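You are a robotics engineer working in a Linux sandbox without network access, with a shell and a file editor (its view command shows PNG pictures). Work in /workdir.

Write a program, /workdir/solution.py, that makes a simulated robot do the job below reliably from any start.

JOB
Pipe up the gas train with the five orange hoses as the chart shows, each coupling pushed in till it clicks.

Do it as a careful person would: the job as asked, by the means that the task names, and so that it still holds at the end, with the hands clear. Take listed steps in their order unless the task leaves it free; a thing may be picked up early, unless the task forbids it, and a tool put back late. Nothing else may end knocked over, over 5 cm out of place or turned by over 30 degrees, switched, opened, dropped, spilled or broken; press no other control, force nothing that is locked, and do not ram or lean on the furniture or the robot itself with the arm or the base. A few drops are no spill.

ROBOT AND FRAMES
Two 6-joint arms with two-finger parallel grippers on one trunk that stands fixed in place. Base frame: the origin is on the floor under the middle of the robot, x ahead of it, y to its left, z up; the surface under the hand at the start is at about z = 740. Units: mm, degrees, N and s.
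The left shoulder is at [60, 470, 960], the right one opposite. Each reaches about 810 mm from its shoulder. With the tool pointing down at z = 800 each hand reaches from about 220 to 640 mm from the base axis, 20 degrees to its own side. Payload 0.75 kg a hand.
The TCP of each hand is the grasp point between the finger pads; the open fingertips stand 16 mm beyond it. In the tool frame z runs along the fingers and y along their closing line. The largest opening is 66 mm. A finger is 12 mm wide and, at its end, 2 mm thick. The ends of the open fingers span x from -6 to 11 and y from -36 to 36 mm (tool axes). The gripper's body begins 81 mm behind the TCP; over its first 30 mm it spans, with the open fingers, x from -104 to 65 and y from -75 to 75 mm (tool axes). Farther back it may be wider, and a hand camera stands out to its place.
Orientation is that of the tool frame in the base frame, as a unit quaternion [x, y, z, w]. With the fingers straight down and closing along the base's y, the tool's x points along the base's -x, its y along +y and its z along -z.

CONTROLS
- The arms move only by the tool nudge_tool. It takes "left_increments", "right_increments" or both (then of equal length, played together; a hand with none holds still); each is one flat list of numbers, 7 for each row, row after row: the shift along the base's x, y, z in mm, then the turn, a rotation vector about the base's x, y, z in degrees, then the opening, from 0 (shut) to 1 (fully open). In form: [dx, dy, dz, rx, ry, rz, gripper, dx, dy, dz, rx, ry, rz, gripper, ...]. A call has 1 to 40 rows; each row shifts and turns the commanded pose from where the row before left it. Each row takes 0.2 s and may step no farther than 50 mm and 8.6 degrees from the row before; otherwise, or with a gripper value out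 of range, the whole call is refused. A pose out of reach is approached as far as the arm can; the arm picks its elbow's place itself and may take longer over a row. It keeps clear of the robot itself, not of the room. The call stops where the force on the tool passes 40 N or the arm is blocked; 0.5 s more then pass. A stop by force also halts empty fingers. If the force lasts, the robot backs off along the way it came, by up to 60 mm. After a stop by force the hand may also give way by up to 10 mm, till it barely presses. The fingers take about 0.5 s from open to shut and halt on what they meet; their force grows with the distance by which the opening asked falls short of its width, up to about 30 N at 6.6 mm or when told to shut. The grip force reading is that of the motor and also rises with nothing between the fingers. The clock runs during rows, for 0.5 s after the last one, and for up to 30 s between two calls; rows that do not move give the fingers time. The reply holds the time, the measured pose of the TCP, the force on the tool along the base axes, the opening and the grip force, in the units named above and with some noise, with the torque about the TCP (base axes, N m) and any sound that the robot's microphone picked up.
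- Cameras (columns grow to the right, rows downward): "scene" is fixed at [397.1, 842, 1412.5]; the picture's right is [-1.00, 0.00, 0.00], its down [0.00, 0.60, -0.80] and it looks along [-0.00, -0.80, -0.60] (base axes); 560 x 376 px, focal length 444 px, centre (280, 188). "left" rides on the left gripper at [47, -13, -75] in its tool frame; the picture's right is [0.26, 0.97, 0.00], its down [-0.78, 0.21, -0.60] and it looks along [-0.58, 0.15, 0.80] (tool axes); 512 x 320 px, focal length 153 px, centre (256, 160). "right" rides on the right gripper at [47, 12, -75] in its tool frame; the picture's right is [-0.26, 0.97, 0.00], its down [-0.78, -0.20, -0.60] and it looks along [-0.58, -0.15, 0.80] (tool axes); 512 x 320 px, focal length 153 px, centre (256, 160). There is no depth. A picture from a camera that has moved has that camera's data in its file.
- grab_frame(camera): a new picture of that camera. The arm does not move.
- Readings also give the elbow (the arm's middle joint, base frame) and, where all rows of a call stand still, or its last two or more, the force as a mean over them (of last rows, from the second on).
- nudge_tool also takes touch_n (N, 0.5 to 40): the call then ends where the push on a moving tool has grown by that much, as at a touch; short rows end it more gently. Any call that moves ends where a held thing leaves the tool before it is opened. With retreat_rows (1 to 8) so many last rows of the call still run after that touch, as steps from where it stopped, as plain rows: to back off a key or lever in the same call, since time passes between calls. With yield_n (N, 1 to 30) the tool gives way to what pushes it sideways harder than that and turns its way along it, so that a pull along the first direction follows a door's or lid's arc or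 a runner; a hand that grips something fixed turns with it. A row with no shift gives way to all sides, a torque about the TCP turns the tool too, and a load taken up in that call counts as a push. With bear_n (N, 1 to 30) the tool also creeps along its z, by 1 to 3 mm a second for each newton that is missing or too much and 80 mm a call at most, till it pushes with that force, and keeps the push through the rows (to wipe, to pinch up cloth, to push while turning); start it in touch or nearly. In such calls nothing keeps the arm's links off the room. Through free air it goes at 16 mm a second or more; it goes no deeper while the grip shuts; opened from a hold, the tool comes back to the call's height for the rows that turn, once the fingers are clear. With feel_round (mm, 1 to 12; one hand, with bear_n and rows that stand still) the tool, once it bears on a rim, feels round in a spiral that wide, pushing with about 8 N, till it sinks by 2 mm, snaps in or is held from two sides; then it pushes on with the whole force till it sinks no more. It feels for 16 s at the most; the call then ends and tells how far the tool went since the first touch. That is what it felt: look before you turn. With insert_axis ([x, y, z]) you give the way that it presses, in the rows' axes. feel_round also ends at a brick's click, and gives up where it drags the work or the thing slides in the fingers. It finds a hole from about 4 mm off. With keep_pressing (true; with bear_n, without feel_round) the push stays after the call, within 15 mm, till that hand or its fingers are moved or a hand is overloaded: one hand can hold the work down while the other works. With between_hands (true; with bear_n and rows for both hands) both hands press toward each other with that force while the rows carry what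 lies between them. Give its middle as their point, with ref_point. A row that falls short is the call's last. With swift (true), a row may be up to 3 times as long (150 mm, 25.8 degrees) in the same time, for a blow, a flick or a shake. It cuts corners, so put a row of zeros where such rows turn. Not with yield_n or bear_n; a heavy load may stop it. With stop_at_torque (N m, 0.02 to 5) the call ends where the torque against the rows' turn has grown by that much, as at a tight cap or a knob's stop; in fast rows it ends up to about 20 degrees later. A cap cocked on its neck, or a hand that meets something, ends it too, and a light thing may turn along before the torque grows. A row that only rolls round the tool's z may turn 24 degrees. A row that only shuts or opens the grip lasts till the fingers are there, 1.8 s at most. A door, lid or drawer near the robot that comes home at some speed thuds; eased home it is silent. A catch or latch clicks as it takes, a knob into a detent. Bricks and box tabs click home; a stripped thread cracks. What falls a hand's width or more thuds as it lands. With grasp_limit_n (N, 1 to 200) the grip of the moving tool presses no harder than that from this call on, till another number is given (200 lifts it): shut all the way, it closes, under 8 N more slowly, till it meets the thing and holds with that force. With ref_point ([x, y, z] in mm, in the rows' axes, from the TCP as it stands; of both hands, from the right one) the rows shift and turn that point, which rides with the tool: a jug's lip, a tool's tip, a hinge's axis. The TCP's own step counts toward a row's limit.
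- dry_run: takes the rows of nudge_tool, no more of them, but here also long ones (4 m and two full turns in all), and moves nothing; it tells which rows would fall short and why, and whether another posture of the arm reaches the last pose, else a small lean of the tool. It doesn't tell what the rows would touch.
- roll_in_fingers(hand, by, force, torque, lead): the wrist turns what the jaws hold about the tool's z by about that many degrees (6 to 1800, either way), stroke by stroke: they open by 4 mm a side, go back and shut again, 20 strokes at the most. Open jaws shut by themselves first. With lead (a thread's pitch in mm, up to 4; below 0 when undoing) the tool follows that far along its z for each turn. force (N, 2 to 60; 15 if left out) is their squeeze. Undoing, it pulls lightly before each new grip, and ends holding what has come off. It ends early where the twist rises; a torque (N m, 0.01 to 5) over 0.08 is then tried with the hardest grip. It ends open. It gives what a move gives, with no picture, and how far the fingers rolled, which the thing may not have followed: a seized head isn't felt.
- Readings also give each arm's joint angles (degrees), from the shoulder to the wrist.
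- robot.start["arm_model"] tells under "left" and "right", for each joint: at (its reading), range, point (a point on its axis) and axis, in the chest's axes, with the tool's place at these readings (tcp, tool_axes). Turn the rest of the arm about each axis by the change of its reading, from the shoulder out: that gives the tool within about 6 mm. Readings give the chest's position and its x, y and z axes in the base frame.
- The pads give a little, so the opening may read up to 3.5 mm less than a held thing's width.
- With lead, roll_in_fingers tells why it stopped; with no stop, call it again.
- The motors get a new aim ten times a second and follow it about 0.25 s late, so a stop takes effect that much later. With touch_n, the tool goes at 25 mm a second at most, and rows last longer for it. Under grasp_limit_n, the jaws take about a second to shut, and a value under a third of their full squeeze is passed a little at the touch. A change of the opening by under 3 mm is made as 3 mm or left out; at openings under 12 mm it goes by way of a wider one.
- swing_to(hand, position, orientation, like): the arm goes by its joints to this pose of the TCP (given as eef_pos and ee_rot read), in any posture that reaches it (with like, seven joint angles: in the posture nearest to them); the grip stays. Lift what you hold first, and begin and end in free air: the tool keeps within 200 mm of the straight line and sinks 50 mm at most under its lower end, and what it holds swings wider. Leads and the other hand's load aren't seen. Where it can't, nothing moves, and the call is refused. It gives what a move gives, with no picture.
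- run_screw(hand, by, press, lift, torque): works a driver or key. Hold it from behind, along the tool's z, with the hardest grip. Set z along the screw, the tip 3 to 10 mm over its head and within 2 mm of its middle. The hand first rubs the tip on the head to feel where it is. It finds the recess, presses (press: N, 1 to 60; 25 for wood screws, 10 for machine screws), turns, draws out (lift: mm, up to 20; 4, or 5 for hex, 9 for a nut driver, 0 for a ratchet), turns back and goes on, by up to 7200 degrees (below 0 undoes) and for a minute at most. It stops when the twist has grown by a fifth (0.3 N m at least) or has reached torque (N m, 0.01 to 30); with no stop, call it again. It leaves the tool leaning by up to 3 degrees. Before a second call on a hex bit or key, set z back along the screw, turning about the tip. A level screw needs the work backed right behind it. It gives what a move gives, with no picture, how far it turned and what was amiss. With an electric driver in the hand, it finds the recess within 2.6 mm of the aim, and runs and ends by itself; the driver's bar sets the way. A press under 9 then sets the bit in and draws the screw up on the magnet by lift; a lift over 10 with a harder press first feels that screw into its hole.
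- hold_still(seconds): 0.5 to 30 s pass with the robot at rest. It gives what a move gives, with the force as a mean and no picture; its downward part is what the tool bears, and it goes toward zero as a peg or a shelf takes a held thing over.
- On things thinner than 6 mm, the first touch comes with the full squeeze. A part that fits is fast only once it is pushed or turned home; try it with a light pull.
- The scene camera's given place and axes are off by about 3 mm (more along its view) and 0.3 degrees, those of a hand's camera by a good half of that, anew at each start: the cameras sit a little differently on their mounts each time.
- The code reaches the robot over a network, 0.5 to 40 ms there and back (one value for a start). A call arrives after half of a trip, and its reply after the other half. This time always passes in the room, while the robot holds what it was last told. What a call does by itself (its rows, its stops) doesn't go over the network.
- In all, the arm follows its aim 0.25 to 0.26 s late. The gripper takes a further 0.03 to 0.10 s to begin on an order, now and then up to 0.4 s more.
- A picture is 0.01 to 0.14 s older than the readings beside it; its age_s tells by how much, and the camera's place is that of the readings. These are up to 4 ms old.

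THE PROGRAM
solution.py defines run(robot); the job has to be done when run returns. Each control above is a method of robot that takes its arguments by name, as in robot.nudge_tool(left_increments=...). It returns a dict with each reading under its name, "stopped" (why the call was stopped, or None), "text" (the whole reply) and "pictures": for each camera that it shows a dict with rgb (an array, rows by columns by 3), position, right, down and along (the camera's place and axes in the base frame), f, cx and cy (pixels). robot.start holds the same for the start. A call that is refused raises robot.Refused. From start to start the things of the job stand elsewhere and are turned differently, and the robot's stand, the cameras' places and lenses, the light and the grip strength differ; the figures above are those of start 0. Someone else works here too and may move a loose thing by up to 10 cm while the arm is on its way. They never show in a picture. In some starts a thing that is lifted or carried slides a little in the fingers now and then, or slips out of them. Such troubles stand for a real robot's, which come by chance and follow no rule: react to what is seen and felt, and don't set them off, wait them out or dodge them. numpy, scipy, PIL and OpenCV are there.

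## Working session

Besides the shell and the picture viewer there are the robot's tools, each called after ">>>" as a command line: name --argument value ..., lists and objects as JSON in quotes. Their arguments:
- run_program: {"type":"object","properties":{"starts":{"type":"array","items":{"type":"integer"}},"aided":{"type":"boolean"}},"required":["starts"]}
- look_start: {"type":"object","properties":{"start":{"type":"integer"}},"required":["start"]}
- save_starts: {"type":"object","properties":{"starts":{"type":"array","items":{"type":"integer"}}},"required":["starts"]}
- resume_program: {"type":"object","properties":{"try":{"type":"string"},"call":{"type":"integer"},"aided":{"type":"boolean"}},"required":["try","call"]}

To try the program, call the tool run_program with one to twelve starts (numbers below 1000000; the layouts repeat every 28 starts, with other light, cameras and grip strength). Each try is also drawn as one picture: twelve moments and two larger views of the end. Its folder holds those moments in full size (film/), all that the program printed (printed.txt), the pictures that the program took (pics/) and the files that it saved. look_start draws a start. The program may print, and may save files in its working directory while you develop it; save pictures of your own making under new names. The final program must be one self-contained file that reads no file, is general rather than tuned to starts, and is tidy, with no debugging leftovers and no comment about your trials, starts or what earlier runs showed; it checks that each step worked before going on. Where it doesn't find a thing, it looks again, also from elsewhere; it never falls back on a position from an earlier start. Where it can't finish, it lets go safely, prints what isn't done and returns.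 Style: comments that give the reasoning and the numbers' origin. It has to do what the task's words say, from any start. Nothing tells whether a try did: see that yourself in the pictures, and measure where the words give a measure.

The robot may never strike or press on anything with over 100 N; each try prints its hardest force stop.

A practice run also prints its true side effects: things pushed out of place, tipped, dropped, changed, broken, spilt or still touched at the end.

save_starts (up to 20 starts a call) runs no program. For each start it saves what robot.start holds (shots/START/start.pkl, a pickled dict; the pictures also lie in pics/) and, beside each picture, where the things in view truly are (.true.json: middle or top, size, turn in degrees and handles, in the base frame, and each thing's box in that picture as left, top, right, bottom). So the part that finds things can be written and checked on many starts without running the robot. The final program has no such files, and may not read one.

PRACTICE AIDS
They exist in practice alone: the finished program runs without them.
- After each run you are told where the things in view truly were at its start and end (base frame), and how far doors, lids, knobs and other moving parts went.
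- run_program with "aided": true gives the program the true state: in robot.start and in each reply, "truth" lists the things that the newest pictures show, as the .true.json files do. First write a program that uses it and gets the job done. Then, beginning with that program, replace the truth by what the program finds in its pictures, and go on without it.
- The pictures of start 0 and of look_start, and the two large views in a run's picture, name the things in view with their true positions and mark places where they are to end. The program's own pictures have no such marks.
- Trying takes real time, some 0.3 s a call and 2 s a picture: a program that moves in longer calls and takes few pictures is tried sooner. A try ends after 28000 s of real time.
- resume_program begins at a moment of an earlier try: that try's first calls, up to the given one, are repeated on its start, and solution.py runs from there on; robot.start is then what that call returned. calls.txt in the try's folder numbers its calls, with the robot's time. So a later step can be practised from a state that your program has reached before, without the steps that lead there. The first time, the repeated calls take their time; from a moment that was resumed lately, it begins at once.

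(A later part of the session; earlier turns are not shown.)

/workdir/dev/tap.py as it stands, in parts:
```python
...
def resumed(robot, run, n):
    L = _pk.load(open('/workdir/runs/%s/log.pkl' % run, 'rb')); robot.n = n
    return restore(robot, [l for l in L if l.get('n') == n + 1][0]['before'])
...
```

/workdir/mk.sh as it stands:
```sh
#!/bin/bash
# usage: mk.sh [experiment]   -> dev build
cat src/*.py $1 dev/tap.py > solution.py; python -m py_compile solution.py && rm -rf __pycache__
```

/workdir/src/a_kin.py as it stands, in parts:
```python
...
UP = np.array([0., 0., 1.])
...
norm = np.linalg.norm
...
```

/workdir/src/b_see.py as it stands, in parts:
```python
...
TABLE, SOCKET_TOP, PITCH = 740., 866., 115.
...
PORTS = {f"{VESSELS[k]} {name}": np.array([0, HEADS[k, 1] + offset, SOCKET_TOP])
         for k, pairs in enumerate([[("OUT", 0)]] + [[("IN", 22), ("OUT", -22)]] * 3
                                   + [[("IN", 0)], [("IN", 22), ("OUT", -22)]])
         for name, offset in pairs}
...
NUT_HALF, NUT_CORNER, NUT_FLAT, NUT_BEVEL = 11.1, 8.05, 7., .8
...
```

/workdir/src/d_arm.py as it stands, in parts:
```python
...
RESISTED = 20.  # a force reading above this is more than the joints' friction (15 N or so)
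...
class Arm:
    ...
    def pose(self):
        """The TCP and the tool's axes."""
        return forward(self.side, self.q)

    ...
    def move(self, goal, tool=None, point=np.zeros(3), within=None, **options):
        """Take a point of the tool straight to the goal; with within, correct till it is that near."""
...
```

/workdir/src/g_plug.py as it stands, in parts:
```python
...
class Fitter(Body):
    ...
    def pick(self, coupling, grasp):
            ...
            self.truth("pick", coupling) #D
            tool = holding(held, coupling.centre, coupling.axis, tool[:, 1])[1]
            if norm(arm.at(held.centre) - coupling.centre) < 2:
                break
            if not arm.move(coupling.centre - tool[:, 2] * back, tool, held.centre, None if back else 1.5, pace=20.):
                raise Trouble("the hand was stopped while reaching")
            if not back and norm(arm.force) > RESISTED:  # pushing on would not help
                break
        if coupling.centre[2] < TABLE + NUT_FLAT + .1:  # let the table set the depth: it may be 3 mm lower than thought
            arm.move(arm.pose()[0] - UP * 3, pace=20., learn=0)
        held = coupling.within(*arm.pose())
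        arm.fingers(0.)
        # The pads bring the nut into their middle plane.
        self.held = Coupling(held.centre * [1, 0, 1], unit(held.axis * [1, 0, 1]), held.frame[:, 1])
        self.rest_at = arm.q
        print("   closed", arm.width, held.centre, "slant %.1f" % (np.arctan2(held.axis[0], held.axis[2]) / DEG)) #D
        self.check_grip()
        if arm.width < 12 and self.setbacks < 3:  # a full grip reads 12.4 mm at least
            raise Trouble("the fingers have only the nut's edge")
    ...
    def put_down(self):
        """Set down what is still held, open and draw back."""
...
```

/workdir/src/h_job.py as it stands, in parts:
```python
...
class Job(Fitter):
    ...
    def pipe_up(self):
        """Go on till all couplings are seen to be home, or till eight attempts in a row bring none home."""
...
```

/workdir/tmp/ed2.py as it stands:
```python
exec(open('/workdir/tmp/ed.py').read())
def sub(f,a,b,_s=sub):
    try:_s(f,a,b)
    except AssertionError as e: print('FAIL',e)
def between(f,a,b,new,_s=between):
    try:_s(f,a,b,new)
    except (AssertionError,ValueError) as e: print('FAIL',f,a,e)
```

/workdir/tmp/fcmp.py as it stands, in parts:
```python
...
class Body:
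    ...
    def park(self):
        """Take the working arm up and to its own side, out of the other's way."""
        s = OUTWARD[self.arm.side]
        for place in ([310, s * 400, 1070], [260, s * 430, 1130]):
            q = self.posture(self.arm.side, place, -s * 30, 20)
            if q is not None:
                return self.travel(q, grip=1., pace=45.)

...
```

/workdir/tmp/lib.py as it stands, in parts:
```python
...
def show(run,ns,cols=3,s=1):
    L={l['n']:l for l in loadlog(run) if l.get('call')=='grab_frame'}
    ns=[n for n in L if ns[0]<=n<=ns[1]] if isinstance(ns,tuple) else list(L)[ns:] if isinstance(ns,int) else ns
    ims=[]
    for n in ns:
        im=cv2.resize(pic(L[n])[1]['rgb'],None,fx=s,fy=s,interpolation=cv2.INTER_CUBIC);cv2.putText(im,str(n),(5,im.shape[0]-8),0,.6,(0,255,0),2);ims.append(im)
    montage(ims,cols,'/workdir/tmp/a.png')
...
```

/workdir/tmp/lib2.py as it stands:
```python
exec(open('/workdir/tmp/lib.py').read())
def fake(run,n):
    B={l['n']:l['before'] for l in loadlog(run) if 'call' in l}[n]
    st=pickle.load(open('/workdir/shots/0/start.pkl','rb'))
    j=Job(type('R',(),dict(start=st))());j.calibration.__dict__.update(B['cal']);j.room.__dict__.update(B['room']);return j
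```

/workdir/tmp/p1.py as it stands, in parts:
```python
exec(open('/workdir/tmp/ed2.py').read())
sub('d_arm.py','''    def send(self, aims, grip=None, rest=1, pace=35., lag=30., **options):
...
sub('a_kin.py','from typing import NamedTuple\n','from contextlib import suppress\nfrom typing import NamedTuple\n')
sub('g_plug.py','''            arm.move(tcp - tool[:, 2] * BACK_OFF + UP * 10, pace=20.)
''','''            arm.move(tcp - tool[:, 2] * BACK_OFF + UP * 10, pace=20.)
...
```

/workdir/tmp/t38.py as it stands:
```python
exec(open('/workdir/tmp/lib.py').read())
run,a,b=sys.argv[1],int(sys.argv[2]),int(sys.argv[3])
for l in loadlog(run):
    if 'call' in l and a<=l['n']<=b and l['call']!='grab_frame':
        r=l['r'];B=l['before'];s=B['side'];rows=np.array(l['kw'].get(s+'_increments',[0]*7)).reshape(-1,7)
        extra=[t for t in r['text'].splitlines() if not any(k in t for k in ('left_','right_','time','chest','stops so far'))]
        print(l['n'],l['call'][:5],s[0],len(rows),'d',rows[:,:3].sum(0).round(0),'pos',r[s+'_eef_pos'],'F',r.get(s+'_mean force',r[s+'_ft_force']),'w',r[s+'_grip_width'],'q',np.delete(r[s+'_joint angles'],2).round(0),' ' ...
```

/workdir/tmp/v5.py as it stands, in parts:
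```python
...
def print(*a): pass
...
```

View /workdir/runs/033_start30810/film.png

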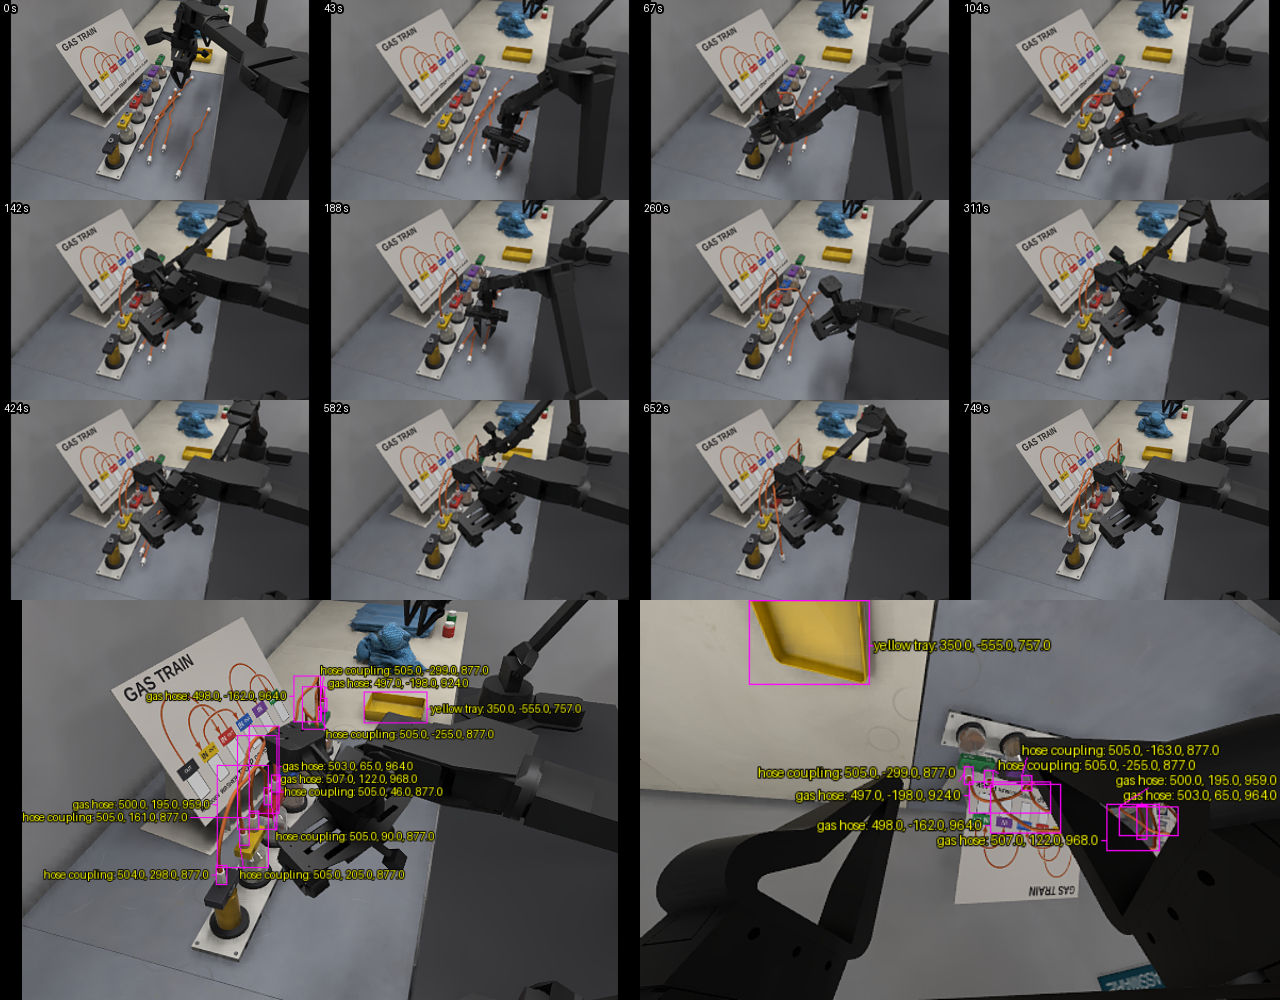

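```bash
cd /workdir && for r in "033_start30815 465 508" "033_start30815 660 706" "033_start28251 478 510"; do set -- $r; echo "== $r"; awk -F'[][]' -v a=$2 -v b=$3 '$2>=a && $2<=b' runs/$1/out.txt | grep -E 'push|behind|STOP|true seat|spot|SEATED' | cut -c1-110; done
```

```text
== 033_start30815 465 508
[465]    push 13 0 [ 1.1 -0.6 -1.4] [-14.   -1.   24.5] 
[466]    push 16 0 [ 0.8 -0.6 -1.7] [-6.5 -0.4 26.5] 
[475]    behind 4.447574899382229 7.6
[476]    push 9 0 [ 0.8  1.1 -0.3] [-9.6 -0.3 16.6] 
[477]    push 11 0 [ 0.7  0.9 -0.3] [-5.8 -0.5 20.3] 
[478]    push 13 0 [ 0.7  0.9 -0.5] [-8.9 -0.5 23.5] 
[479]    push 15 0 [ 0.7  0.8 -0.7] [-8.6 -0.6 26.1] 
[480]    push 17 0 [ 0.6  0.9 -0.9] [-6.4 -0.3 28.1] 
[481]    push 19 0 [ 0.2  0.7 -3.4] [-5.8 -0.2 31.4] 
[482]    push 21 0 [-0.3  0.7 -5.4] [-11.1  -1.3  35.7] 
[483] STOP right stopped in row 4 (right hand): the force on the tool passed its limit at 40 N (the readings a
[484]    push 19 2 [-0.1  1.3 -6.1] [-8.6 -0.6  1.3] 
[488]       true seat [556.0, 25.0, 879.0] seen-true [ 4.4  0.7 -1.9] tilt true 2 seen 0
[502]    behind 2.2481801679191626 7.4
[503]    push 9 0 [-1.2  0.3 -2. ] [ 2.3 -2.  16.3] heard: snap
[507]       true seat [555.0, 24.0, 877.0] seen-true [5.4 1.7 0.1] tilt true 1 seen 0
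[508] SEATED DRYER IN True 0.0 1
== 033_start30815 660 706
[660]    push 8 0 [-0.1 -0.2 -1.3] [ 4.3 -3.  14.1] 
[661]    push 10 0 [ 0.1 -0.2 -1.5] [ 1.8 -0.7 19.3] 
[662]    push 13 0 [ 0.1 -0.1 -1.5] [-0.   1.6 23. ] 
[663]    push 16 0 [ 0.2 -0.1 -1.6] [ 1.   0.  27.7] 
[671]    behind 7.073388791699777 6.8
[672]    push 9 0 [-0.1  0.1 -0.9] [-2.5  3.6 18.4] 
[673]    push 11 0 [-0.1  0.1 -1. ] [-1.2  1.9 21.9] 
[674]    push 13 0 [ 0.   0.2 -1. ] [-0.7  1.3 24.9] 
[675]    push 15 0 [ 0.   0.1 -2. ] [ 1.3 -0.  27. ] 
[676]    push 17 0 [ 0.2  0.5 -2.8] [ 1.5  1.2 30. ] 
[677]    push 19 0 [ 0.4  1.9 -5.8] [-1.5  5.2 32.5] 
[678]    push 21 0 [ 0.7  1.8 -6.1] [-1.1  4.1 36.2] 
[679]    push 19 2 [ 0.6  1.6 -6.3] [-4.6  5.5 34.9] 
[680] STOP left stopped in row 3 (left hand): the force on the tool passed its limit at 65 N (the readings are
[681]    push 19 4 [ -0.7   1.1 -23.7] [ 0.3 -0.9 -0.6] 
[685]       true seat [554.0, -19.0, 880.0] seen-true [ 6.5  0.6 -2.9] tilt true 4 seen 0
[697]    behind 3.5371020096222665 7.6
[698]    push 9 0 [ 1.  -0.1 -0.3] [-1.   0.7 17.5] 
[699]    push 11 0 [ 1.   0.1 -0.5] [-1.7  2.  19.4] 
[700]    push 13 0 [ 0.7  0.  -2. ] [ 0.4 -0.3 21.5] 
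[701]    push 15 0 [ 0.5 -0.4 -3.1] [ 3.6 -2.  24.3] heard: snap
[705]       true seat [554.0, -19.0, 878.0] seen-true [ 6.5  0.6 -0.9] tilt true 3 seen 0
[706] SEATED DRYER OUT True 0.7 1
== 033_start28251 478 510
[492] STOP right stopped in row 1 (right hand): the force on the tool passed its limit at 47 N (the readings a
[510]    spot 3 [0. 0.] poised [-0.4 -1.2  2.2] landed [ 1.3 -2.6  0.4] [-7.4  0.1  8. ]
```

```bash
cd /workdir && cat > tmp/v3.py <<'E'
exec(open('/workdir/tmp/lib2.py').read())
show('033_start30810',-5,3,1)
E
python tmp/v3.py
```

```text
(no output)
```

View /workdir/tmp/a.png

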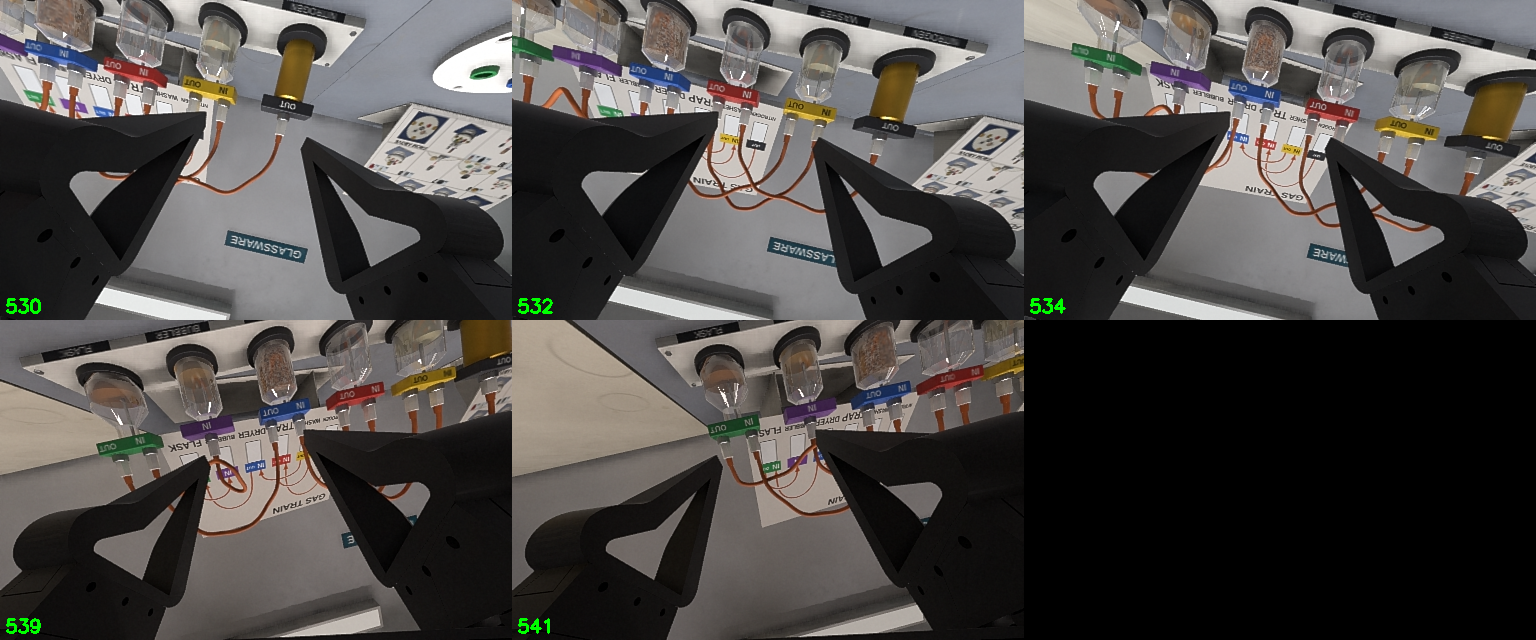

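```bash
cd /workdir && cat > tmp/v6.py <<'E'
import glob,re,os
import numpy as np
N=0;rows=[]
for f in sorted(glob.glob('/workdir/runs/02[0-9]_*/out.txt')+glob.glob('/workdir/runs/03[0-9]_*/out.txt')):
    L=open(f).read().splitlines();run=f.split('/')[3]
    for i,l in enumerate(L):
        if ' behind ' in l:
            N+=1;P=[];stop=''
            for x in L[i+1:]:
                m=re.match(r'\[(\d+)\]\s+push (\d+) (-?\d+) \[([^\]]*)\] \[([^\]]*)\](.*)',x)
                if m: P.append((int(m[2]),int(m[3]),np.array(m[4].split(),float),np.array(m[5].split(),float),'snap' in m[6]))
                elif 'STOP' in x: stop=re.search(r'at (\d+) N',x)[1] if re.search(r'at (\d+) N',x) else 'x'
                else: break
            if not P: continue
            sway=[p for p in P if p[1]]
            rows.append((P[-1][0],P[-1][4],bool(sway)))
            if sway or stop or not P[-1][4]:
                print(run,l[:l.find(']')+1],'gap %.1f'%float(l.split()[2]),'F',P[-1][0],'read %.0f'%max(np.linalg.norm(p[3]) for p in P),'sway',[p[1] for p in sway],'dz',P[-1][2][2],'snap' if P[-1][4] else '-',stop)
print(N,len(rows),sum(r[1] for r in rows));print(np.unique([r[0] for r in rows if r[1] and not r[2]],return_counts=True))
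E
python tmp/v6.py; grep -h -o 'STOP.* limit at [0-9]* N' runs/02[0-9]_*/out.txt runs/03*/out.txt | grep -o 'at [0-9]* N' | sort -k2 -n | uniq -c | tr '\n' ';'
```

```text
022_start3 [273] gap 5.9 F 18 read 36 sway [2, 4] dz -8.7 snap 
022_start3 [351] gap 4.1 F 29 read 38 sway [] dz -2.3 - 48
022_start3 [373] gap 6.0 F 21 read 37 sway [2, 4, 6, 8] dz -9.9 snap 
022_start3 [541] gap 7.8 F 18 read 37 sway [2, 4, 6, 8] dz -11.5 snap 
022_start3 [1020] gap 4.9 F 21 read 37 sway [2, 4, 6] dz -7.7 snap 
022_start5 [179] gap 4.0 F 21 read 36 sway [2, 4, 6] dz -13.3 snap 
023_start0 [110] gap 4.2 F 19 read 34 sway [2, 4, 6, 8] dz -7.9 snap 
023_start0 [363] gap 5.9 F 19 read 35 sway [2, 4, 6, 8] dz -10.9 snap 
023_start0 [478] gap 3.6 F 19 read 35 sway [2, 4, 6] dz -4.6 snap 
023_start0 [546] gap 3.2 F 19 read 34 sway [2, 4, 6] dz -5.0 snap 
023_start11 [208] gap 5.4 F 21 read 36 sway [2, 4, 6, 8] dz -10.3 snap 
023_start11 [272] gap 3.2 F 21 read 37 sway [2, 4, 6] dz -6.4 snap 
023_start11 [470] gap 4.7 F 19 read 34 sway [2, 4, 6] dz -5.9 snap 
023_start11 [571] gap 5.1 F 19 read 37 sway [2, 4, 6] dz -7.9 snap 
023_start11 [645] gap 6.1 F 19 read 35 sway [2, 4, 6] dz -10.1 snap 
023_start12 [126] gap 3.4 F 21 read 37 sway [2, 4, 6] dz -6.9 snap 
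023_start12 [191] gap 3.6 F 21 read 37 sway [2, 4] dz -6.9 snap 
023_start14 [73] gap 6.0 F 19 read 34 sway [2, 4, 6] dz -7.0 snap 
023_start14 [141] gap 5.5 F 19 read 33 sway [2, 4, 6, 8] dz -7.0 snap 
023_start14 [362] gap 4.2 F 19 read 34 sway [2, 4] dz -5.6 snap 
023_start14 [424] gap 5.7 F 19 read 34 sway [2, 4, 6] dz -6.9 snap 
023_start14 [492] gap 3.8 F 19 read 35 sway [2, 4, 6] dz -6.4 snap 
023_start14 [635] gap 5.4 F 17 read 34 sway [2, 4, 6] dz -7.0 snap 
023_start2 [320] gap 4.5 F 19 read 35 sway [2, 4, 6] dz -6.6 snap 
023_start3 [116] gap 7.1 F 17 read 38 sway [2, 4, 6, 8, 10] dz -5.5 - 
023_start3 [440] gap 5.6 F 23 read 39 sway [] dz -4.3 - 
023_start3 [461] gap 4.9 F 19 read 33 sway [2, 4, 6] dz -7.7 snap 
023_start3 [579] gap 6.8 F 21 read 37 sway [2, 4, 6, 8] dz -9.3 snap 
023_start3 [723] gap 6.8 F 19 read 36 sway [2, 4, 6] dz -8.5 snap 
023_start3 [785] gap 3.7 F 19 read 35 sway [2, 4] dz -6.7 snap 
023_start6 [66] gap 4.1 F 21 read 35 sway [2, 4] dz -7.4 snap 
023_start6 [218] gap 6.1 F 21 read 36 sway [2, 4, 6] dz -8.3 snap 
023_start6 [488] gap 5.2 F 19 read 35 sway [2, 4, 6, 8] dz -10.3 snap 
023_start7 [419] gap 4.0 F 19 read 34 sway [2, 4, 6] dz -7.0 snap 
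023_start8 [113] gap 4.0 F 21 read 36 sway [2, 4, 6] dz -5.8 snap 
023_start8 [532] gap 5.0 F 17 read 34 sway [2, 4, 6, 8] dz -5.5 snap 
023_start9 [114] gap 4.7 F 17 read 33 sway [2, 4, 6] dz -5.6 snap 
023_start9 [306] gap 4.3 F 19 read 35 sway [2, 4] dz -7.0 snap 
023_start9 [474] gap 5.1 F 17 read 35 sway [2, 4, 6] dz -9.1 snap 
023_start9 [542] gap 5.1 F 19 read 35 sway [2, 4, 6] dz -5.8 snap 
024_start15 [110] gap 4.4 F 21 read 39 sway [] dz -6.0 - 
024_start15 [331] gap 4.5 F 17 read 33 sway [2, 4] dz -6.6 snap 
024_start15 [542] gap 4.6 F 19 read 35 sway [2, 4, 6] dz -6.7 snap 
024_start16 [201] gap 5.7 F 19 read 34 sway [2, 4, 6, 8, 10] dz -9.0 snap 
024_start17 [261] gap 5.0 F 19 read 34 sway [2, 4] dz -6.3 snap 
024_start17 [533] gap 3.8 F 19 read 33 sway [2] dz -6.6 snap 
024_start18 [206] gap 5.9 F 19 read 34 sway [2, 4, 6] dz -9.1 snap 
024_start19 [134] gap 3.4 F 23 read 38 sway [] dz -3.7 - 
024_start19 [264] gap 5.9 F 19 read 37 sway [2, 4, 6, 8, 10] dz -10.9 snap 
024_start19 [592] gap 5.8 F 19 read 36 sway [2, 4, 6, 8] dz -8.5 snap 
024_start19 [657] gap 5.7 F 19 read 36 sway [2, 4, 6] dz -8.9 snap 
024_start20 [228] gap 3.6 F 21 read 38 sway [2, 4, 6] dz -6.2 snap 
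024_start20 [335] gap 4.2 F 19 read 34 sway [2, 4, 6] dz -5.6 snap 
024_start21 [196] gap 4.7 F 19 read 36 sway [2, 4, 6] dz -9.0 snap 
024_start21 [394] gap 5.3 F 17 read 34 sway [2, 4, 6] dz -6.7 snap 
024_start22 [274] gap 3.5 F 19 read 35 sway [2, 4, 6] dz -5.6 snap 
024_start23 [216] gap 4.2 F 19 read 36 sway [2, 4, 6] dz -6.0 snap 
024_start25 [123] gap 4.6 F 19 read 36 sway [2, 4, 6] dz -6.4 snap 
024_start25 [336] gap 3.4 F 21 read 35 sway [2, 4, 6] dz -6.3 snap 
024_start25 [449] gap 3.8 F 19 read 35 sway [2, 4, 6] dz -6.9 snap 
025_start1 [206] gap 3.6 F 21 read 35 sway [2, 4, 6] dz -7.6 snap 
025_start1 [268] gap 5.6 F 19 read 35 sway [2, 4, 6] dz -8.5 snap 
025_start1 [335] gap 4.4 F 17 read 33 sway [2, 4, 6] dz -9.2 snap 
025_start10 [66] gap 3.5 F 23 read 38 sway [2, 4] dz -5.7 snap 
025_start10 [224] gap 3.9 F 21 read 34 sway [2, 4] dz -7.2 snap 
025_start10 [290] gap 3.9 F 19 read 34 sway [2] dz -7.2 snap 
025_start13 [348] gap 6.1 F 19 read 34 sway [2, 4, 6] dz -9.0 snap 
025_start13 [541] gap 4.4 F 19 read 34 sway [2, 4, 6] dz -4.8 snap 
025_start17 [265] gap 4.6 F 21 read 34 sway [2, 4] dz -5.7 snap 
025_start17 [329] gap 4.3 F 17 read 33 sway [2, 4] dz -8.4 snap 
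025_start17 [394] gap 4.7 F 19 read 34 sway [2, 4] dz -6.9 snap 
025_start21 [216] gap 3.7 F 19 read 36 sway [2, 4] dz -6.3 snap 
025_start21 [322] gap 5.6 F 19 read 35 sway [2, 4, 6] dz -9.5 snap 
025_start27 [115] gap 5.4 F 19 read 37 sway [2, 4, 6, 8] dz -11.0 snap 
025_start27 [243] gap 5.0 F 21 read 38 sway [2, 4] dz -5.0 - 
025_start27 [361] gap 4.0 F 17 read 33 sway [2, 4, 6] dz -6.6 snap 
025_start27 [488] gap 7.1 F 19 read 35 sway [2, 4, 6] dz -10.7 snap 40
025_start27 [580] gap 6.8 F 19 read 35 sway [2, 4] dz -8.1 snap 
025_start4 [64] gap 3.4 F 17 read 35 sway [2, 4] dz -4.6 snap 
025_start4 [340] gap 4.3 F 21 read 35 sway [2, 4] dz -8.1 snap 
025_start5 [121] gap 6.0 F 19 read 34 sway [2, 4, 6, 8] dz -9.0 snap 
025_start5 [559] gap 6.4 F 21 read 37 sway [2, 4, 6, 8] dz -10.6 snap 
025_start54 [75] gap 4.6 F 19 read 35 sway [2, 4] dz -7.3 snap 
025_start54 [241] gap 4.2 F 19 read 33 sway [2, 4] dz -6.1 snap 
025_start54 [600] gap 0.1 F 23 read 38 sway [] dz -1.9 - 41
025_start54 [661] gap 4.1 F 19 read 35 sway [2, 4, 6] dz -8.7 snap 
025_start8 [595] gap 5.5 F 19 read 35 sway [2, 4, 6] dz -7.3 snap 
026_start30 [109] gap 3.6 F 21 read 36 sway [2, 4] dz -6.2 snap 
026_start31 [159] gap 4.7 F 19 read 35 sway [2, 4, 6, 8] dz -8.4 snap 
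026_start31 [243] gap 3.6 F 19 read 34 sway [2, 4, 6] dz -5.5 snap 
026_start31 [461] gap 6.0 F 21 read 37 sway [2, 4, 6] dz -10.6 snap 
026_start34 [196] gap 3.6 F 21 read 36 sway [2, 4, 6] dz -5.9 snap 
026_start34 [475] gap 3.3 F 21 read 36 sway [2, 4, 6] dz -6.6 snap 
026_start35 [403] gap 6.7 F 19 read 35 sway [2, 4, 6, 8] dz -26.6 snap 
026_start36 [209] gap 5.6 F 19 read 37 sway [2, 4] dz -8.3 snap 
026_start37 [114] gap 5.9 F 17 read 34 sway [2, 4] dz -7.6 snap 
026_start37 [180] gap 6.4 F 21 read 37 sway [2, 4, 6, 8] dz -10.0 snap 
026_start37 [256] gap 5.5 F 19 read 35 sway [2, 4, 6] dz -8.5 snap 
026_start37 [361] gap 4.2 F 17 read 33 sway [2, 4, 6] dz -6.4 snap 
026_start39 [191] gap 4.2 F 19 read 35 sway [2] dz -7.2 snap 
026_start41 [240] gap 3.9 F 17 read 34 sway [2] dz -8.0 snap 
026_start41 [340] gap 7.2 F 21 read 37 sway [2, 4] dz -9.5 snap 
026_start41 [445] gap 4.4 F 19 read 36 sway [2, 4, 6] dz -5.0 snap 
026_start42 [127] gap 3.2 F 19 read 34 sway [2, 4, 6] dz -6.4 snap 
026_start42 [405] gap 3.0 F 21 read 35 sway [2] dz -4.1 snap 
026_start43 [110] gap 4.5 F 19 read 35 sway [2, 4, 6] dz -7.4 snap 
026_start43 [405] gap 2.9 F 19 read 34 sway [2, 4, 6] dz -5.7 snap 
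026_start55 [414] gap 7.7 F 19 read 36 sway [2, 4, 6, 8] dz -11.6 snap 
026_start55 [583] gap 5.7 F 19 read 34 sway [2, 4, 6] dz -7.8 snap 
027_start28 [158] gap 4.8 F 17 read 38 sway [2, 4, 6, 8, 10, 12, 14, -2, -4, -6] dz -5.2 - 
027_start28 [357] gap 4.5 F 19 read 34 sway [2, 4, 6, 8] dz -7.5 snap 
027_start28 [458] gap 3.5 F 19 read 35 sway [2, 4, 6] dz -7.7 snap 
027_start29 [292] gap 4.3 F 17 read 34 sway [2] dz -11.6 snap 
027_start29 [358] gap 4.9 F 21 read 37 sway [2, 4, 6] dz -10.0 snap 
027_start32 [62] gap 4.1 F 17 read 36 sway [2] dz -8.5 snap 
027_start32 [128] gap 4.4 F 19 read 35 sway [2, 4, 6] dz -6.4 snap 
027_start32 [590] gap 3.7 F 19 read 35 sway [2] dz -7.3 snap 
027_start33 [507] gap 4.1 F 19 read 35 sway [2, 4, 6] dz -8.0 snap 
027_start44 [357] gap 6.0 F 23 read 39 sway [] dz -7.1 - 
027_start44 [383] gap 3.9 F 19 read 33 sway [2, 4] dz -6.2 snap 
027_start44 [618] gap 5.1 F 19 read 35 sway [2] dz -6.4 snap 
027_start46 [224] gap 4.5 F 19 read 35 sway [2, 4, 6] dz -8.1 snap 
027_start46 [285] gap 3.8 F 19 read 34 sway [2, 4] dz -8.0 snap 
027_start47 [125] gap 5.0 F 17 read 33 sway [2, 4] dz -9.3 snap 
027_start47 [225] gap 4.0 F 19 read 34 sway [2, 4, 6] dz -8.5 snap 
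027_start48 [316] gap 5.3 F 19 read 34 sway [2, 4, 6] dz -6.1 snap 
027_start48 [425] gap 3.3 F 19 read 36 sway [2, 4, 6] dz -7.6 snap 
027_start48 [488] gap 3.5 F 21 read 36 sway [2, 4] dz -4.6 snap 
027_start52 [436] gap 4.1 F 19 read 34 sway [2, 4, 6] dz -8.0 snap 
027_start53 [243] gap 5.6 F 21 read 37 sway [2, 4, 6, 8] dz -8.8 snap 
027_start53 [412] gap 4.8 F 19 read 35 sway [2, 4, 6] dz -7.6 snap 
027_start82 [137] gap 3.6 F 19 read 36 sway [2, 4, 6] dz -6.4 snap 
027_start82 [406] gap 3.7 F 19 read 33 sway [2] dz -7.6 snap 
028_start56 [485] gap 3.7 F 19 read 35 sway [2] dz -7.1 snap 
028_start56 [592] gap 3.6 F 21 read 35 sway [2] dz -7.4 snap 
028_start57 [521] gap 4.5 F 19 read 36 sway [2, 4, 6, 8] dz -10.3 snap 
028_start57 [623] gap 4.1 F 19 read 36 sway [2, 4, 6] dz -7.7 snap 
028_start58 [653] gap 4.6 F 21 read 36 sway [2, 4, 6] dz -8.4 snap 
028_start59 [263] gap 3.6 F 21 read 36 sway [2] dz -7.5 snap 
028_start60 [107] gap 7.3 F 19 read 33 sway [2, 4, 6, 8] dz -8.5 snap 
028_start60 [482] gap 3.8 F 17 read 33 sway [2, 4, 6] dz -6.5 snap 
028_start60 [681] gap 6.5 F 17 read 33 sway [2, 4, 6] dz -8.3 snap 
028_start61 [110] gap 4.4 F 19 read 34 sway [2, 4, 6] dz -5.5 snap 
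028_start62 [454] gap 5.5 F 19 read 36 sway [2, 4, 6, 8] dz -9.3 snap 
028_start62 [577] gap 3.5 F 19 read 34 sway [2, 4] dz -4.3 snap 
028_start62 [681] gap 5.8 F 19 read 34 sway [2, 4, 6, 8] dz -7.3 snap 
028_start63 [269] gap 4.4 F 17 read 34 sway [2, 4, 6] dz -5.6 snap 
028_start63 [384] gap 5.3 F 19 read 34 sway [2, 4, 6, 8] dz -7.1 snap 
028_start63 [490] gap 4.9 F 19 read 34 sway [2, 4, 6] dz -5.4 snap 
028_start66 [585] gap 3.8 F 21 read 36 sway [2] dz -6.1 snap 
028_start73 [130] gap 8.2 F 19 read 36 sway [2, 4, 6] dz -14.2 snap 
028_start73 [488] gap 7.7 F 21 read 37 sway [2, 4, 6, 8, -2, -4, -6, -8, -10] dz -9.1 - 40
028_start73 [522] gap 4.9 F 21 read 37 sway [2, 4, 6, 8] dz -10.8 snap 
028_start73 [781] gap 6.1 F 19 read 34 sway [2, 4, 6] dz -8.7 snap 
028_start77 [708] gap 4.5 F 23 read 39 sway [] dz -7.0 - 
028_start77 [731] gap 3.8 F 21 read 37 sway [2, 4, 6] dz -9.4 snap 
028_start78 [653] gap 4.6 F 19 read 36 sway [2, 4] dz -9.5 snap 
029_start58 [659] gap 3.3 F 19 read 34 sway [2] dz -4.3 snap 
029_start63 [358] gap 4.9 F 19 read 35 sway [2, 4, 6] dz -5.6 snap 
029_start63 [477] gap 3.1 F 19 read 34 sway [2, 4, 6] dz -5.7 snap 
029_start64 [580] gap 3.6 F 19 read 34 sway [2, 4] dz -5.9 snap 
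029_start65 [616] gap 3.7 F 19 read 36 sway [2, 4] dz -4.1 snap 
029_start67 [152] gap 6.7 F 21 read 36 sway [2, 4, 6, 8] dz -10.6 snap 
029_start67 [367] gap 5.2 F 19 read 35 sway [2, 4, 6, 8] dz -6.2 snap 
029_start67 [612] gap 4.7 F 19 read 35 sway [2, 4, 6, 8] dz -11.5 snap 
029_start68 [474] gap 6.2 F 21 read 35 sway [2, 4, 6] dz -7.1 snap 
029_start69 [107] gap 4.5 F 19 read 37 sway [2, 4, 6] dz -5.6 snap 
029_start69 [254] gap 4.9 F 19 read 36 sway [2] dz -5.8 snap 
029_start70 [275] gap 7.9 F 19 read 34 sway [2, 4, 6] dz -10.0 snap 
029_start70 [339] gap 4.5 F 19 read 33 sway [2, 4] dz -7.6 snap 
029_start70 [574] gap 5.3 F 19 read 36 sway [2, 4, 6] dz -7.2 snap 
029_start71 [341] gap 4.6 F 19 read 37 sway [2, 4, 6] dz -7.7 snap 
029_start71 [403] gap 3.3 F 21 read 36 sway [2, 4, 6] dz -11.9 snap 
029_start72 [139] gap 4.0 F 19 read 37 sway [2, 4, 6, 8, 10] dz -8.6 snap 
029_start72 [503] gap 3.2 F 19 read 35 sway [2, 4, 6] dz -6.0 snap 
029_start74 [112] gap 4.0 F 21 read 36 sway [2, 4, 6] dz -6.8 snap 
029_start74 [546] gap 4.5 F 17 read 34 sway [2, 4, 6] dz -6.2 snap 
029_start77 [689] gap 4.1 F 19 read 34 sway [2, 4] dz -7.2 snap 
032_start11098 [218] gap 4.3 F 21 read 37 sway [2, 4, 6] dz -7.2 snap 
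032_start11098 [284] gap 4.0 F 19 read 34 sway [2, 4] dz -4.0 snap 
032_start11098 [464] gap 5.8 F 19 read 34 sway [2, 4, 6, 8] dz -8.6 snap 
032_start14125 [142] gap 4.2 F 17 read 34 sway [2, 4, 6] dz -5.0 snap 
032_start14125 [637] gap 4.3 F 17 read 33 sway [2, 4, 6, 8] dz -4.8 snap 
032_start15134 [265] gap 4.4 F 21 read 37 sway [2, 4, 6] dz -6.0 snap 
032_start15134 [334] gap 4.6 F 21 read 37 sway [2, 4, 6] dz -8.1 snap 
032_start16143 [310] gap 5.1 F 17 read 34 sway [2, 4, 6] dz -8.8 snap 
032_start16143 [427] gap 5.7 F 19 read 34 sway [2, 4, 6] dz -9.8 snap 
032_start17152 [157] gap 7.3 F 19 read 36 sway [2, 4, 6, 8, 10] dz -11.2 snap 
032_start17152 [572] gap 3.8 F 21 read 35 sway [2, 4] dz -7.6 snap 
032_start20179 [211] gap 3.6 F 19 read 34 sway [2, 4, 6] dz -6.6 snap 
032_start20179 [453] gap 7.1 F 21 read 36 sway [2, 4, 6, 8] dz -10.5 snap 
032_start21188 [111] gap 3.4 F 19 read 35 sway [2, 4] dz -7.3 snap 
032_start21188 [227] gap 4.9 F 19 read 36 sway [2, 4, 6] dz -7.4 snap 
032_start21188 [462] gap 5.3 F 19 read 34 sway [2, 4, 6, 8] dz -8.3 snap 
032_start22197 [521] gap 3.1 F 21 read 36 sway [2, 4, 6] dz -6.5 snap 
032_start7062 [73] gap 4.7 F 19 read 33 sway [2, 4, 6] dz -6.9 snap 
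032_start7062 [145] gap 4.2 F 19 read 37 sway [2, 4, 6, 8] dz -8.1 snap 
032_start7062 [335] gap 5.1 F 21 read 39 sway [] dz -8.2 - 
032_start7062 [513] gap 5.5 F 19 read 36 sway [2, 4] dz -9.2 snap 
033_start16143 [228] gap 3.6 F 19 read 36 sway [2, 4] dz -5.0 snap 
033_start18161 [111] gap 3.9 F 21 read 37 sway [2, 4, 6] dz -7.7 snap 
033_start18161 [214] gap 3.7 F 17 read 34 sway [2, 4] dz -6.7 snap 
033_start23206 [74] gap 7.2 F 15 read 34 sway [2, 4, 6, 8] dz -8.2 snap 
033_start23206 [247] gap 7.1 F 17 read 34 sway [2, 4, 6, 8] dz -7.8 snap 
033_start23206 [584] gap 8.1 F 17 read 33 sway [2, 4, 6, 8] dz -10.0 snap 
033_start24215 [407] gap 3.5 F 19 read 34 sway [2, 4, 6] dz -8.2 snap 
033_start24215 [527] gap 5.0 F 19 read 36 sway [2, 4, 6, 8] dz -8.6 snap 
033_start25224 [66] gap 4.4 F 19 read 34 sway [2, 4] dz -7.7 snap 
033_start25224 [213] gap 3.4 F 19 read 33 sway [2, 4, 6] dz -6.7 snap 
033_start25224 [527] gap 6.0 F 19 read 35 sway [2, 4, 6, 8] dz -11.2 snap 
033_start26233 [323] gap 3.2 F 19 read 35 sway [2, 4, 6] dz -6.2 snap 
033_start26233 [484] gap 5.0 F 17 read 33 sway [2, 4, 6] dz -8.0 snap 
033_start26233 [592] gap 5.6 F 19 read 37 sway [2, 4, 6] dz -11.0 snap 
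033_start27242 [70] gap 4.3 F 21 read 37 sway [2, 4] dz -6.5 snap 
033_start27242 [442] gap 7.4 F 17 read 33 sway [2, 4, 6] dz -8.7 snap 
033_start28251 [120] gap 7.7 F 19 read 35 sway [2] dz -9.5 snap 
033_start28251 [338] gap 4.6 F 19 read 36 sway [2, 4, 6] dz -7.9 snap 
033_start30806 [334] gap 4.7 F 19 read 34 sway [2, 4, 6] dz -7.9 snap 
033_start30815 [113] gap 4.8 F 19 read 35 sway [2, 4, 6, 8] dz -7.2 snap 
033_start30815 [408] gap 7.8 F 17 read 33 sway [2, 4] dz -10.4 snap 
033_start30815 [475] gap 4.4 F 19 read 37 sway [2] dz -6.1 - 40
033_start30815 [570] gap 8.4 F 19 read 37 sway [2, 4, 6, 8, 10] dz -8.3 - 40
033_start30815 [595] gap 6.1 F 19 read 33 sway [2, 4, 6, 8] dz -8.3 snap 
033_start30815 [671] gap 7.1 F 19 read 36 sway [2, 4] dz -23.7 - 65
033_start30817 [111] gap 5.1 F 19 read 33 sway [2, 4] dz -10.9 snap 
460 454 439
(array([ 9, 11, 13, 14, 15, 16, 17, 19, 21, 23]), array([22, 42, 42,  5, 38,  2, 21, 26, 25,  6]))
     18 at 40 N;      3 at 41 N;      8 at 46 N;      3 at 47 N;      3 at 48 N;      2 at 49 N;      7 at 50 N;     10 at 51 N;      5 at 53 N;      2 at 54 N;      9 at 57 N;      5 at 59 N;      9 at 65 N;
```

```bash
cd /workdir && python tmp/t38.py 033_start28251 484 497 | cut -c1-200; awk -F'[][]' '$2>=470 && $2<=500' runs/033_start28251/out.txt | grep -v -E 'refind|STOP' | cut -c1-170;  python tmp/t38.py 033_start30815 676 683 | cut -c1-200
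```

```text
484 nudge r 2 d [-0.  0. -1.] pos [479.3, -359.7, 760.3] F [-8.7, 0.6, 16.2] w 29.7 q [ 26.  33. 110. -47.  36. -19.] right joints allow a turn about the tool's z of: [190.0, -150.0]
485 nudge r 2 d [-0. -1. -1.] pos [479.3, -359.7, 760.3] F [-7.2, 1.9, 17.2] w 29.7 q [ 26.  33. 110. -47.  36. -19.] right joints allow a turn about the tool's z of: [190.0, -150.0]
487 nudge r 2 d [-1. -1. -1.] pos [479.0, -359.8, 760.2] F [-7.5, -0.2, 17.7] w 29.0 q [ 26.  33. 110. -46.  35. -19.] right joints allow a turn about the tool's z of: [190.0, -150.0]
488 nudge r 2 d [ 1. -2. -0.] pos [479.2, -359.9, 760.2] F [-7.6, 2.7, 18.8] w 29.4 q [ 26.  33. 110. -46.  35. -19.] right joints allow a turn about the tool's z of: [190.0, -150.0]
489 nudge r 2 d [ 0. -1. -1.] pos [479.3, -359.9, 760.2] F [-9.5, 2.2, 20.5] w 29.4 q [ 26.  33. 110. -46.  35. -19.] right joints allow a turn about the tool's z of: [190.0, -150.0]
490 nudge r 2 d [6. 2. 3.] pos [479.7, -359.9, 760.4] F [-15.3, -0.2, 20.3] w 30.0 q [ 26.  33. 110. -47.  35. -19.] right joints allow a turn about the tool's z of: [190.0, -150.0]
491 nudge r 2 d [ 0. -0. -2.] pos [479.8, -360.0, 760.2] F [-18.9, -1.4, 25.1] w 30.0 q [ 26.  33. 110. -47.  35. -19.] right joints allow a turn about the tool's z of: [190.0, -150.0]
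492 nudge r 4 d [0. 0. 0.] pos [481.9, -359.6, 758.4] F [-17.71, -0.97, 23.78] w 15.8 q [ 26.  33. 110. -47.  35. -19.] right joints allow a turn about the tool's z of: [190.0, -150.0] stopped in row 
493 swing r 1 d [0 0 0] pos [482.0, -359.6, 758.5] F [-0.9, 0.9, 2.8] w 15.8 q [ 26.  33. 110. -47.  35. -19.] 
494 nudge r 5 d [-44.   1.  73.] pos [441.7, -360.9, 827.7] F [5.0, 2.2, -3.2] w 12.9 q [ 28.  19. 118. -41.  41. -24.] right joints allow a turn about the tool's z of: [200.0, -150.0]
496 nudge r 9 d [ -4. 128.  -4.] pos [439.2, -236.5, 823.2] F [3.55, 2.14, -1.38] w 12.9 q [ 34.  19. 122. -27.  11. -25.] right joints allow a turn about the tool's z of: [200.0, -150.0]
497 swing r 1 d [0 0 0] pos [434.8, -168.5, 851.3] F [4.2, 3.5, -3.3] w 12.9 q [ 38.  19. 124. -13. -10. -29.] 
[477] found [(0.96, [([488.0, -13.0, 749.0], 0.74, 0.5), ([481.0, -377.0, 748.0], 0.64, 0.9)]), (0.96, [([476.0, -371.0, 758.0], 0.53, 7.5)]), (0.84, [([622.0, -404.0, 88
[477] MOVE DRYER OUT  right cost 6.3 [ 481.1 -376.9  747.7] [ 0. -1. -0.] 138 [ 24.3  32.1 112.  -46.1  33.3 -24. ]
[479]       true pick [484.0, -373.0, 747.0] seen-true [-3.5 -3.4  0. ] tilt true 90 seen 90
[481]       true pick [484.0, -373.0, 747.0] seen-true [-3.1 -3.7  0. ] tilt true 90 seen 90
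[486]       true pick [484.0, -373.0, 747.0] seen-true [-2.8 -3.9  0. ] tilt true 90 seen 90
[493]    closed 15.8 [ 5.2  0.7 15.4] slant 71.9
[495]       true held [446.0, -375.0, 816.0] seen-true [-1.9 -2.  -1.5] tilt true 90 seen 80
[495]    held False 0.57 [0.51, 0.21, 0.24, 0.53, 0.49, 0.11, 0.12] [ 5.3  0.6 15. ] slant 82.9 side 1.5
[495]    seat az 40 [ 32.4  34.5 110.1  -9.9 -47.9   4.2] from [ 27.8  18.6 118.8 -40.8  41.5 -27.4]
[500]       true held [492.0, -125.0, 913.0] seen-true [-1.7 -3.2 -0.3] tilt true 13 seen 15
[500]    held False 0.57 [0.49, 0.36, 0.26, 0.54, 0.47, 0.21, 0.26] [ 6.9  1.2 11.9] slant 96.9 side 3.4
676 nudge l 5 d [ -2.   2. -10.] pos [560.3, -1.4, 907.9] F [1.69, 0.89, 29.99] w 6.8 q [ 55.  52.  59. -76.  44.  96.] left joints allow a turn about the tool's z of: [270.0, -80.0]
677 nudge l 5 d [ -2.   2. -10.] pos [560.9, -0.2, 904.9] F [-0.63, 5.4, 32.5] w 7.0 q [ 55.  52.  59. -76.  44.  96.] left joints allow a turn about the tool's z of: [270.0, -80.0]
678 nudge l 6 d [ -2.   3. -12.] pos [561.2, -0.2, 904.6] F [-0.42, 4.19, 36.21] w 7.0 q [ 54.  52.  59. -76.  44.  96.] left joints allow a turn about the tool's z of: [270.0, -80.0]
679 nudge l 5 d [ 4. -3.  8.] pos [561.2, -0.4, 904.4] F [-3.61, 6.23, 34.94] w 7.0 q [ 54.  52.  59. -75.  44.  96.] left joints allow a turn about the tool's z of: [270.0, -80.0]
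680 nudge l 3 d [ 2. -0. -1.] pos [560.5, -1.7, 887.3] F [-5.94, 8.93, 34.22] w 14.6 q [ 54.  54.  59. -75.  44.  96.] left joints allow a turn about the tool's z of: [270.0, -80.0] stopped in row 3 (
681 swing l 1 d [0 0 0] pos [560.6, -1.6, 887.3] F [0.2, -0.9, -0.6] w 14.6 q [ 54.  54.  59. -75.  44.  96.] 
682 nudge l 2 d [ -3.  -1. -13.] pos [560.8, -1.6, 887.3] F [-1.5, 0.4, 3.5] w 14.6 q [ 54.  54.  59. -76.  44.  96.] left joints allow a turn about the tool's z of: [270.0, -70.0]
683 nudge l 4 d [0. 0. 0.] pos [559.3, -1.8, 883.6] F [-0.77, 0.84, 1.59] w 23.6 q [ 54.  54.  59. -76.  43.  96.] left joints allow a turn about the tool's z of: [270.0, -70.0]
```

```bash
cd /workdir && cat > tmp/p2.py <<'E'
exec(open('/workdir/tmp/ed2.py').read())
sub('g_plug.py','''        if coupling.centre[2] < TABLE + NUT_FLAT + .1:  # let the table set the depth: it may be 3 mm lower than thought
            arm.move(arm.pose()[0] - UP * 3, pace=20., learn=0)
''','''        if coupling.centre[2] < TABLE + NUT_FLAT + .1 and norm(arm.force) < RESISTED:
            arm.move(arm.pose()[0] - UP * 3, pace=20., learn=0)  # the table may be that much lower than thought
''')
E
python tmp/p2.py
cat > dev/e30.py <<'E'

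def run(robot):
    job = resumed(robot, '032_start18161', 401)
    arm = job.arm
    ok = arm.move(arm.pose()[0] + [-3, -9, -9], pace=20.)
    print('moved', ok, arm.stopped)
    job.setbacks += 1; job.put_down(); job.calibrate = lambda: None; job.pipe_up(); job.park()
    print('not done', [p for p in PORTS if p not in job.home])
E
./mk.sh dev/e30.py; tail -5 runs/031_start7062/calls.txt; cat runs/031_start7062/printed.txt; sed -n '/^class Calibration/,/^def /p' src/b_see.py | head -120
```

```text
723 998.2 s nudge_tool
724 1000.1 s nudge_tool
725 1000.1 s grab_frame
726 1000.2 s grab_frame
727 1003.0 s nudge_tool
Looking again: the coupling does not stand in its socket
Looking again: the fingers have only the nut's edge
Looking again: the hose's loose end is not seen within reach
Looking again: the hose's loose end is not seen within reach
Looking again: the hose's loose end is not seen within reach
Looking again: the hose's loose end is not seen within reach
Letting go here: the arm was stopped on its way
Looking again: the hose's loose end is not seen within reach
Not done: WASHER OUT
class Calibration:
    """A Kalman filter for where the rack stands and how each arm truly sits.

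    The motors' readings miss the hand by degrees, but nearly all of that is a fixed offset on each
    joint, and the rest the camera's seat. Every picture of the rack refines these.
    State: the rack's shift and turn (6), then for each arm its joint offsets (6) and its camera's
    shift and turn in tool axes (6).
    """
    FIRST = {"left": 6, "right": 18}
    SCATTER = np.diag([.4] * 3 + [.12 * DEG] * 3)**2  # what changes from posture to posture

    def __init__(self, start):
        self.mounts = {}
        for side in self.FIRST:
            view = View(start["pictures"][side])
            tool = Rotation.from_quat(start[side + "_ee_rot"]).as_matrix()
            self.mounts[side] = (view.eye - start[side + "_eef_pos"]) @ tool, tool.T @ view.axes
        self.begin(np.zeros(3), np.eye(3))

    def begin(self, origin, axes):
        """Start from a rough place of the rack. The doubts for an arm add up to the few degrees that
        its readings may be off, and the 1.5 mm and 0.2 degrees of a camera's seat. The rack stands level."""
        self.guess, self.state = (origin, axes), np.zeros(30)
        arm = [*np.array([.7, .5, .5, 2.5, 2.5, 2.5]) * DEG, 1.5, 1.5, 1.5, *[.2 * DEG] * 3]
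        self.cov = np.diag([30, 30, .01, 1e-4, 1e-4, 4 * DEG] + arm + arm)**2

    def rack(self):
        """Its origin and axes."""
        return self.guess[0] + self.state[:3], about(2, self.state[5]) @ self.guess[1]

    def offsets(self, side):
        """True joint angles less read ones."""
        return self.state[self.FIRST[side]:][:6]

    def mount(self, side):
        """The camera's place and axes in tool axes."""
        seat = self.state[self.FIRST[side] + 6:][:6]
        return self.mounts[side][0] + seat[:3], turn(seat[3:]) @ self.mounts[side][1]

    def adopt(self, view, side, q, width):
        """Note which hand took a fresh picture, at which read joint angles, and what its fingers hide."""
        tool = view.axes @ self.mounts[side][1].T
        view.side, view.q = side, follow(side, q, view.eye - tool @ self.mounts[side][0], tool, 2.)
        view.eye, view.axes = self.mount(side)
        hidden = np.zeros(view.size[::-1], np.uint8)
        for s in (1, -1):
            corners = view.project((FINGER + [0, width / 2, 0]) * [1, s, 1])
            cv2.fillConvexPoly(hidden, cv2.convexHull(corners.round().astype(np.int32)), 1)
        view.clear = 1 - hidden.astype(np.float32)
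        self.place(view)

    def place(self, view):
        """Put the view's camera where the filter expects it."""
        tcp, tool = forward(view.side, view.q + self.offsets(view.side))
        eye, axes = self.mount(view.side)
        view.eye, view.axes = tcp + tool @ eye, tool @ axes

    def tool_pose(self, view):
        """The TCP and tool axes of the hand that took the view."""
        eye, axes = self.mount(view.side)
        tool = view.axes @ axes.T
        return view.eye - tool @ eye, tool

    def effect(self, view):
        """How the state moves the rack as this camera sees it: shift and turn about the eye."""
        first, q = self.FIRST[view.side], view.q + self.offsets(view.side)
        effect = np.zeros((6, 30))
        effect[:, :6] = np.eye(6)
        effect[:3, 5] = np.cross(UP, view.eye - self.rack()[0])
        effect[:, first:first + 6] = -jacobian(view.side, q, view.eye)
        effect[:, first + 6:first + 12] = -np.kron(np.eye(2), forward(view.side, q)[1])
        return effect

    def update(self, view, plugged=()):
        """Fit the rack in a view, learn from it and correct the view's pose. False if not seen."""
        self.place(view)
        effect, (origin, axes) = self.effect(view), self.rack()
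        expected = effect @ self.cov @ effect.T + self.SCATTER
        vague = np.trace(expected[3:, 3:]) > (1.2 * DEG)**2 or np.trace(expected[:3, :3]) > 6**2
        first = np.r_[0, 0, 0, rough_turn(view, origin, axes) if vague else np.zeros(3)]
        schedule = ([(14, 7), (10, 4), (8, 3)] if vague else [(6, 2.5)]) + [(4, 1.5), (3, .8), (2, .5)]
        x, information, kinds, found = fit_edges([view], RackModel(plugged), origin, axes, view.eye,
                                                 expected, schedule, first)
        hold, heads = np.linalg.inv(expected), found[kinds < 6]
        view.fit = heads.mean() if len(heads) else 0, len(heads), found.sum(), x @ hold @ x #D
        # In the hand's shadow few of the heads' edges show; that will do once a false fit is unlikely.
        # The last test is one of chi-square, which a true fit all but never fails.
        if len(heads) < 8 or heads.mean() < (.36 if vague else .2) or found.sum() < 20 or x @ hold @ x > 40:
            return False
        gain = self.cov @ effect.T @ hold
        self.state = self.state + gain @ x
        self.cov = self.cov - gain @ (expected - np.linalg.inv(hold + information)) @ gain.T
        seen_at, seen_axes = view.eye + x[:3] + turn(x[3:]) @ (origin - view.eye), turn(x[3:]) @ axes
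        origin, axes = self.rack()
        view.eye, view.axes = origin + axes @ (seen_axes.T @ (view.eye - seen_at)), axes @ seen_axes.T @ view.axes
        return True
```

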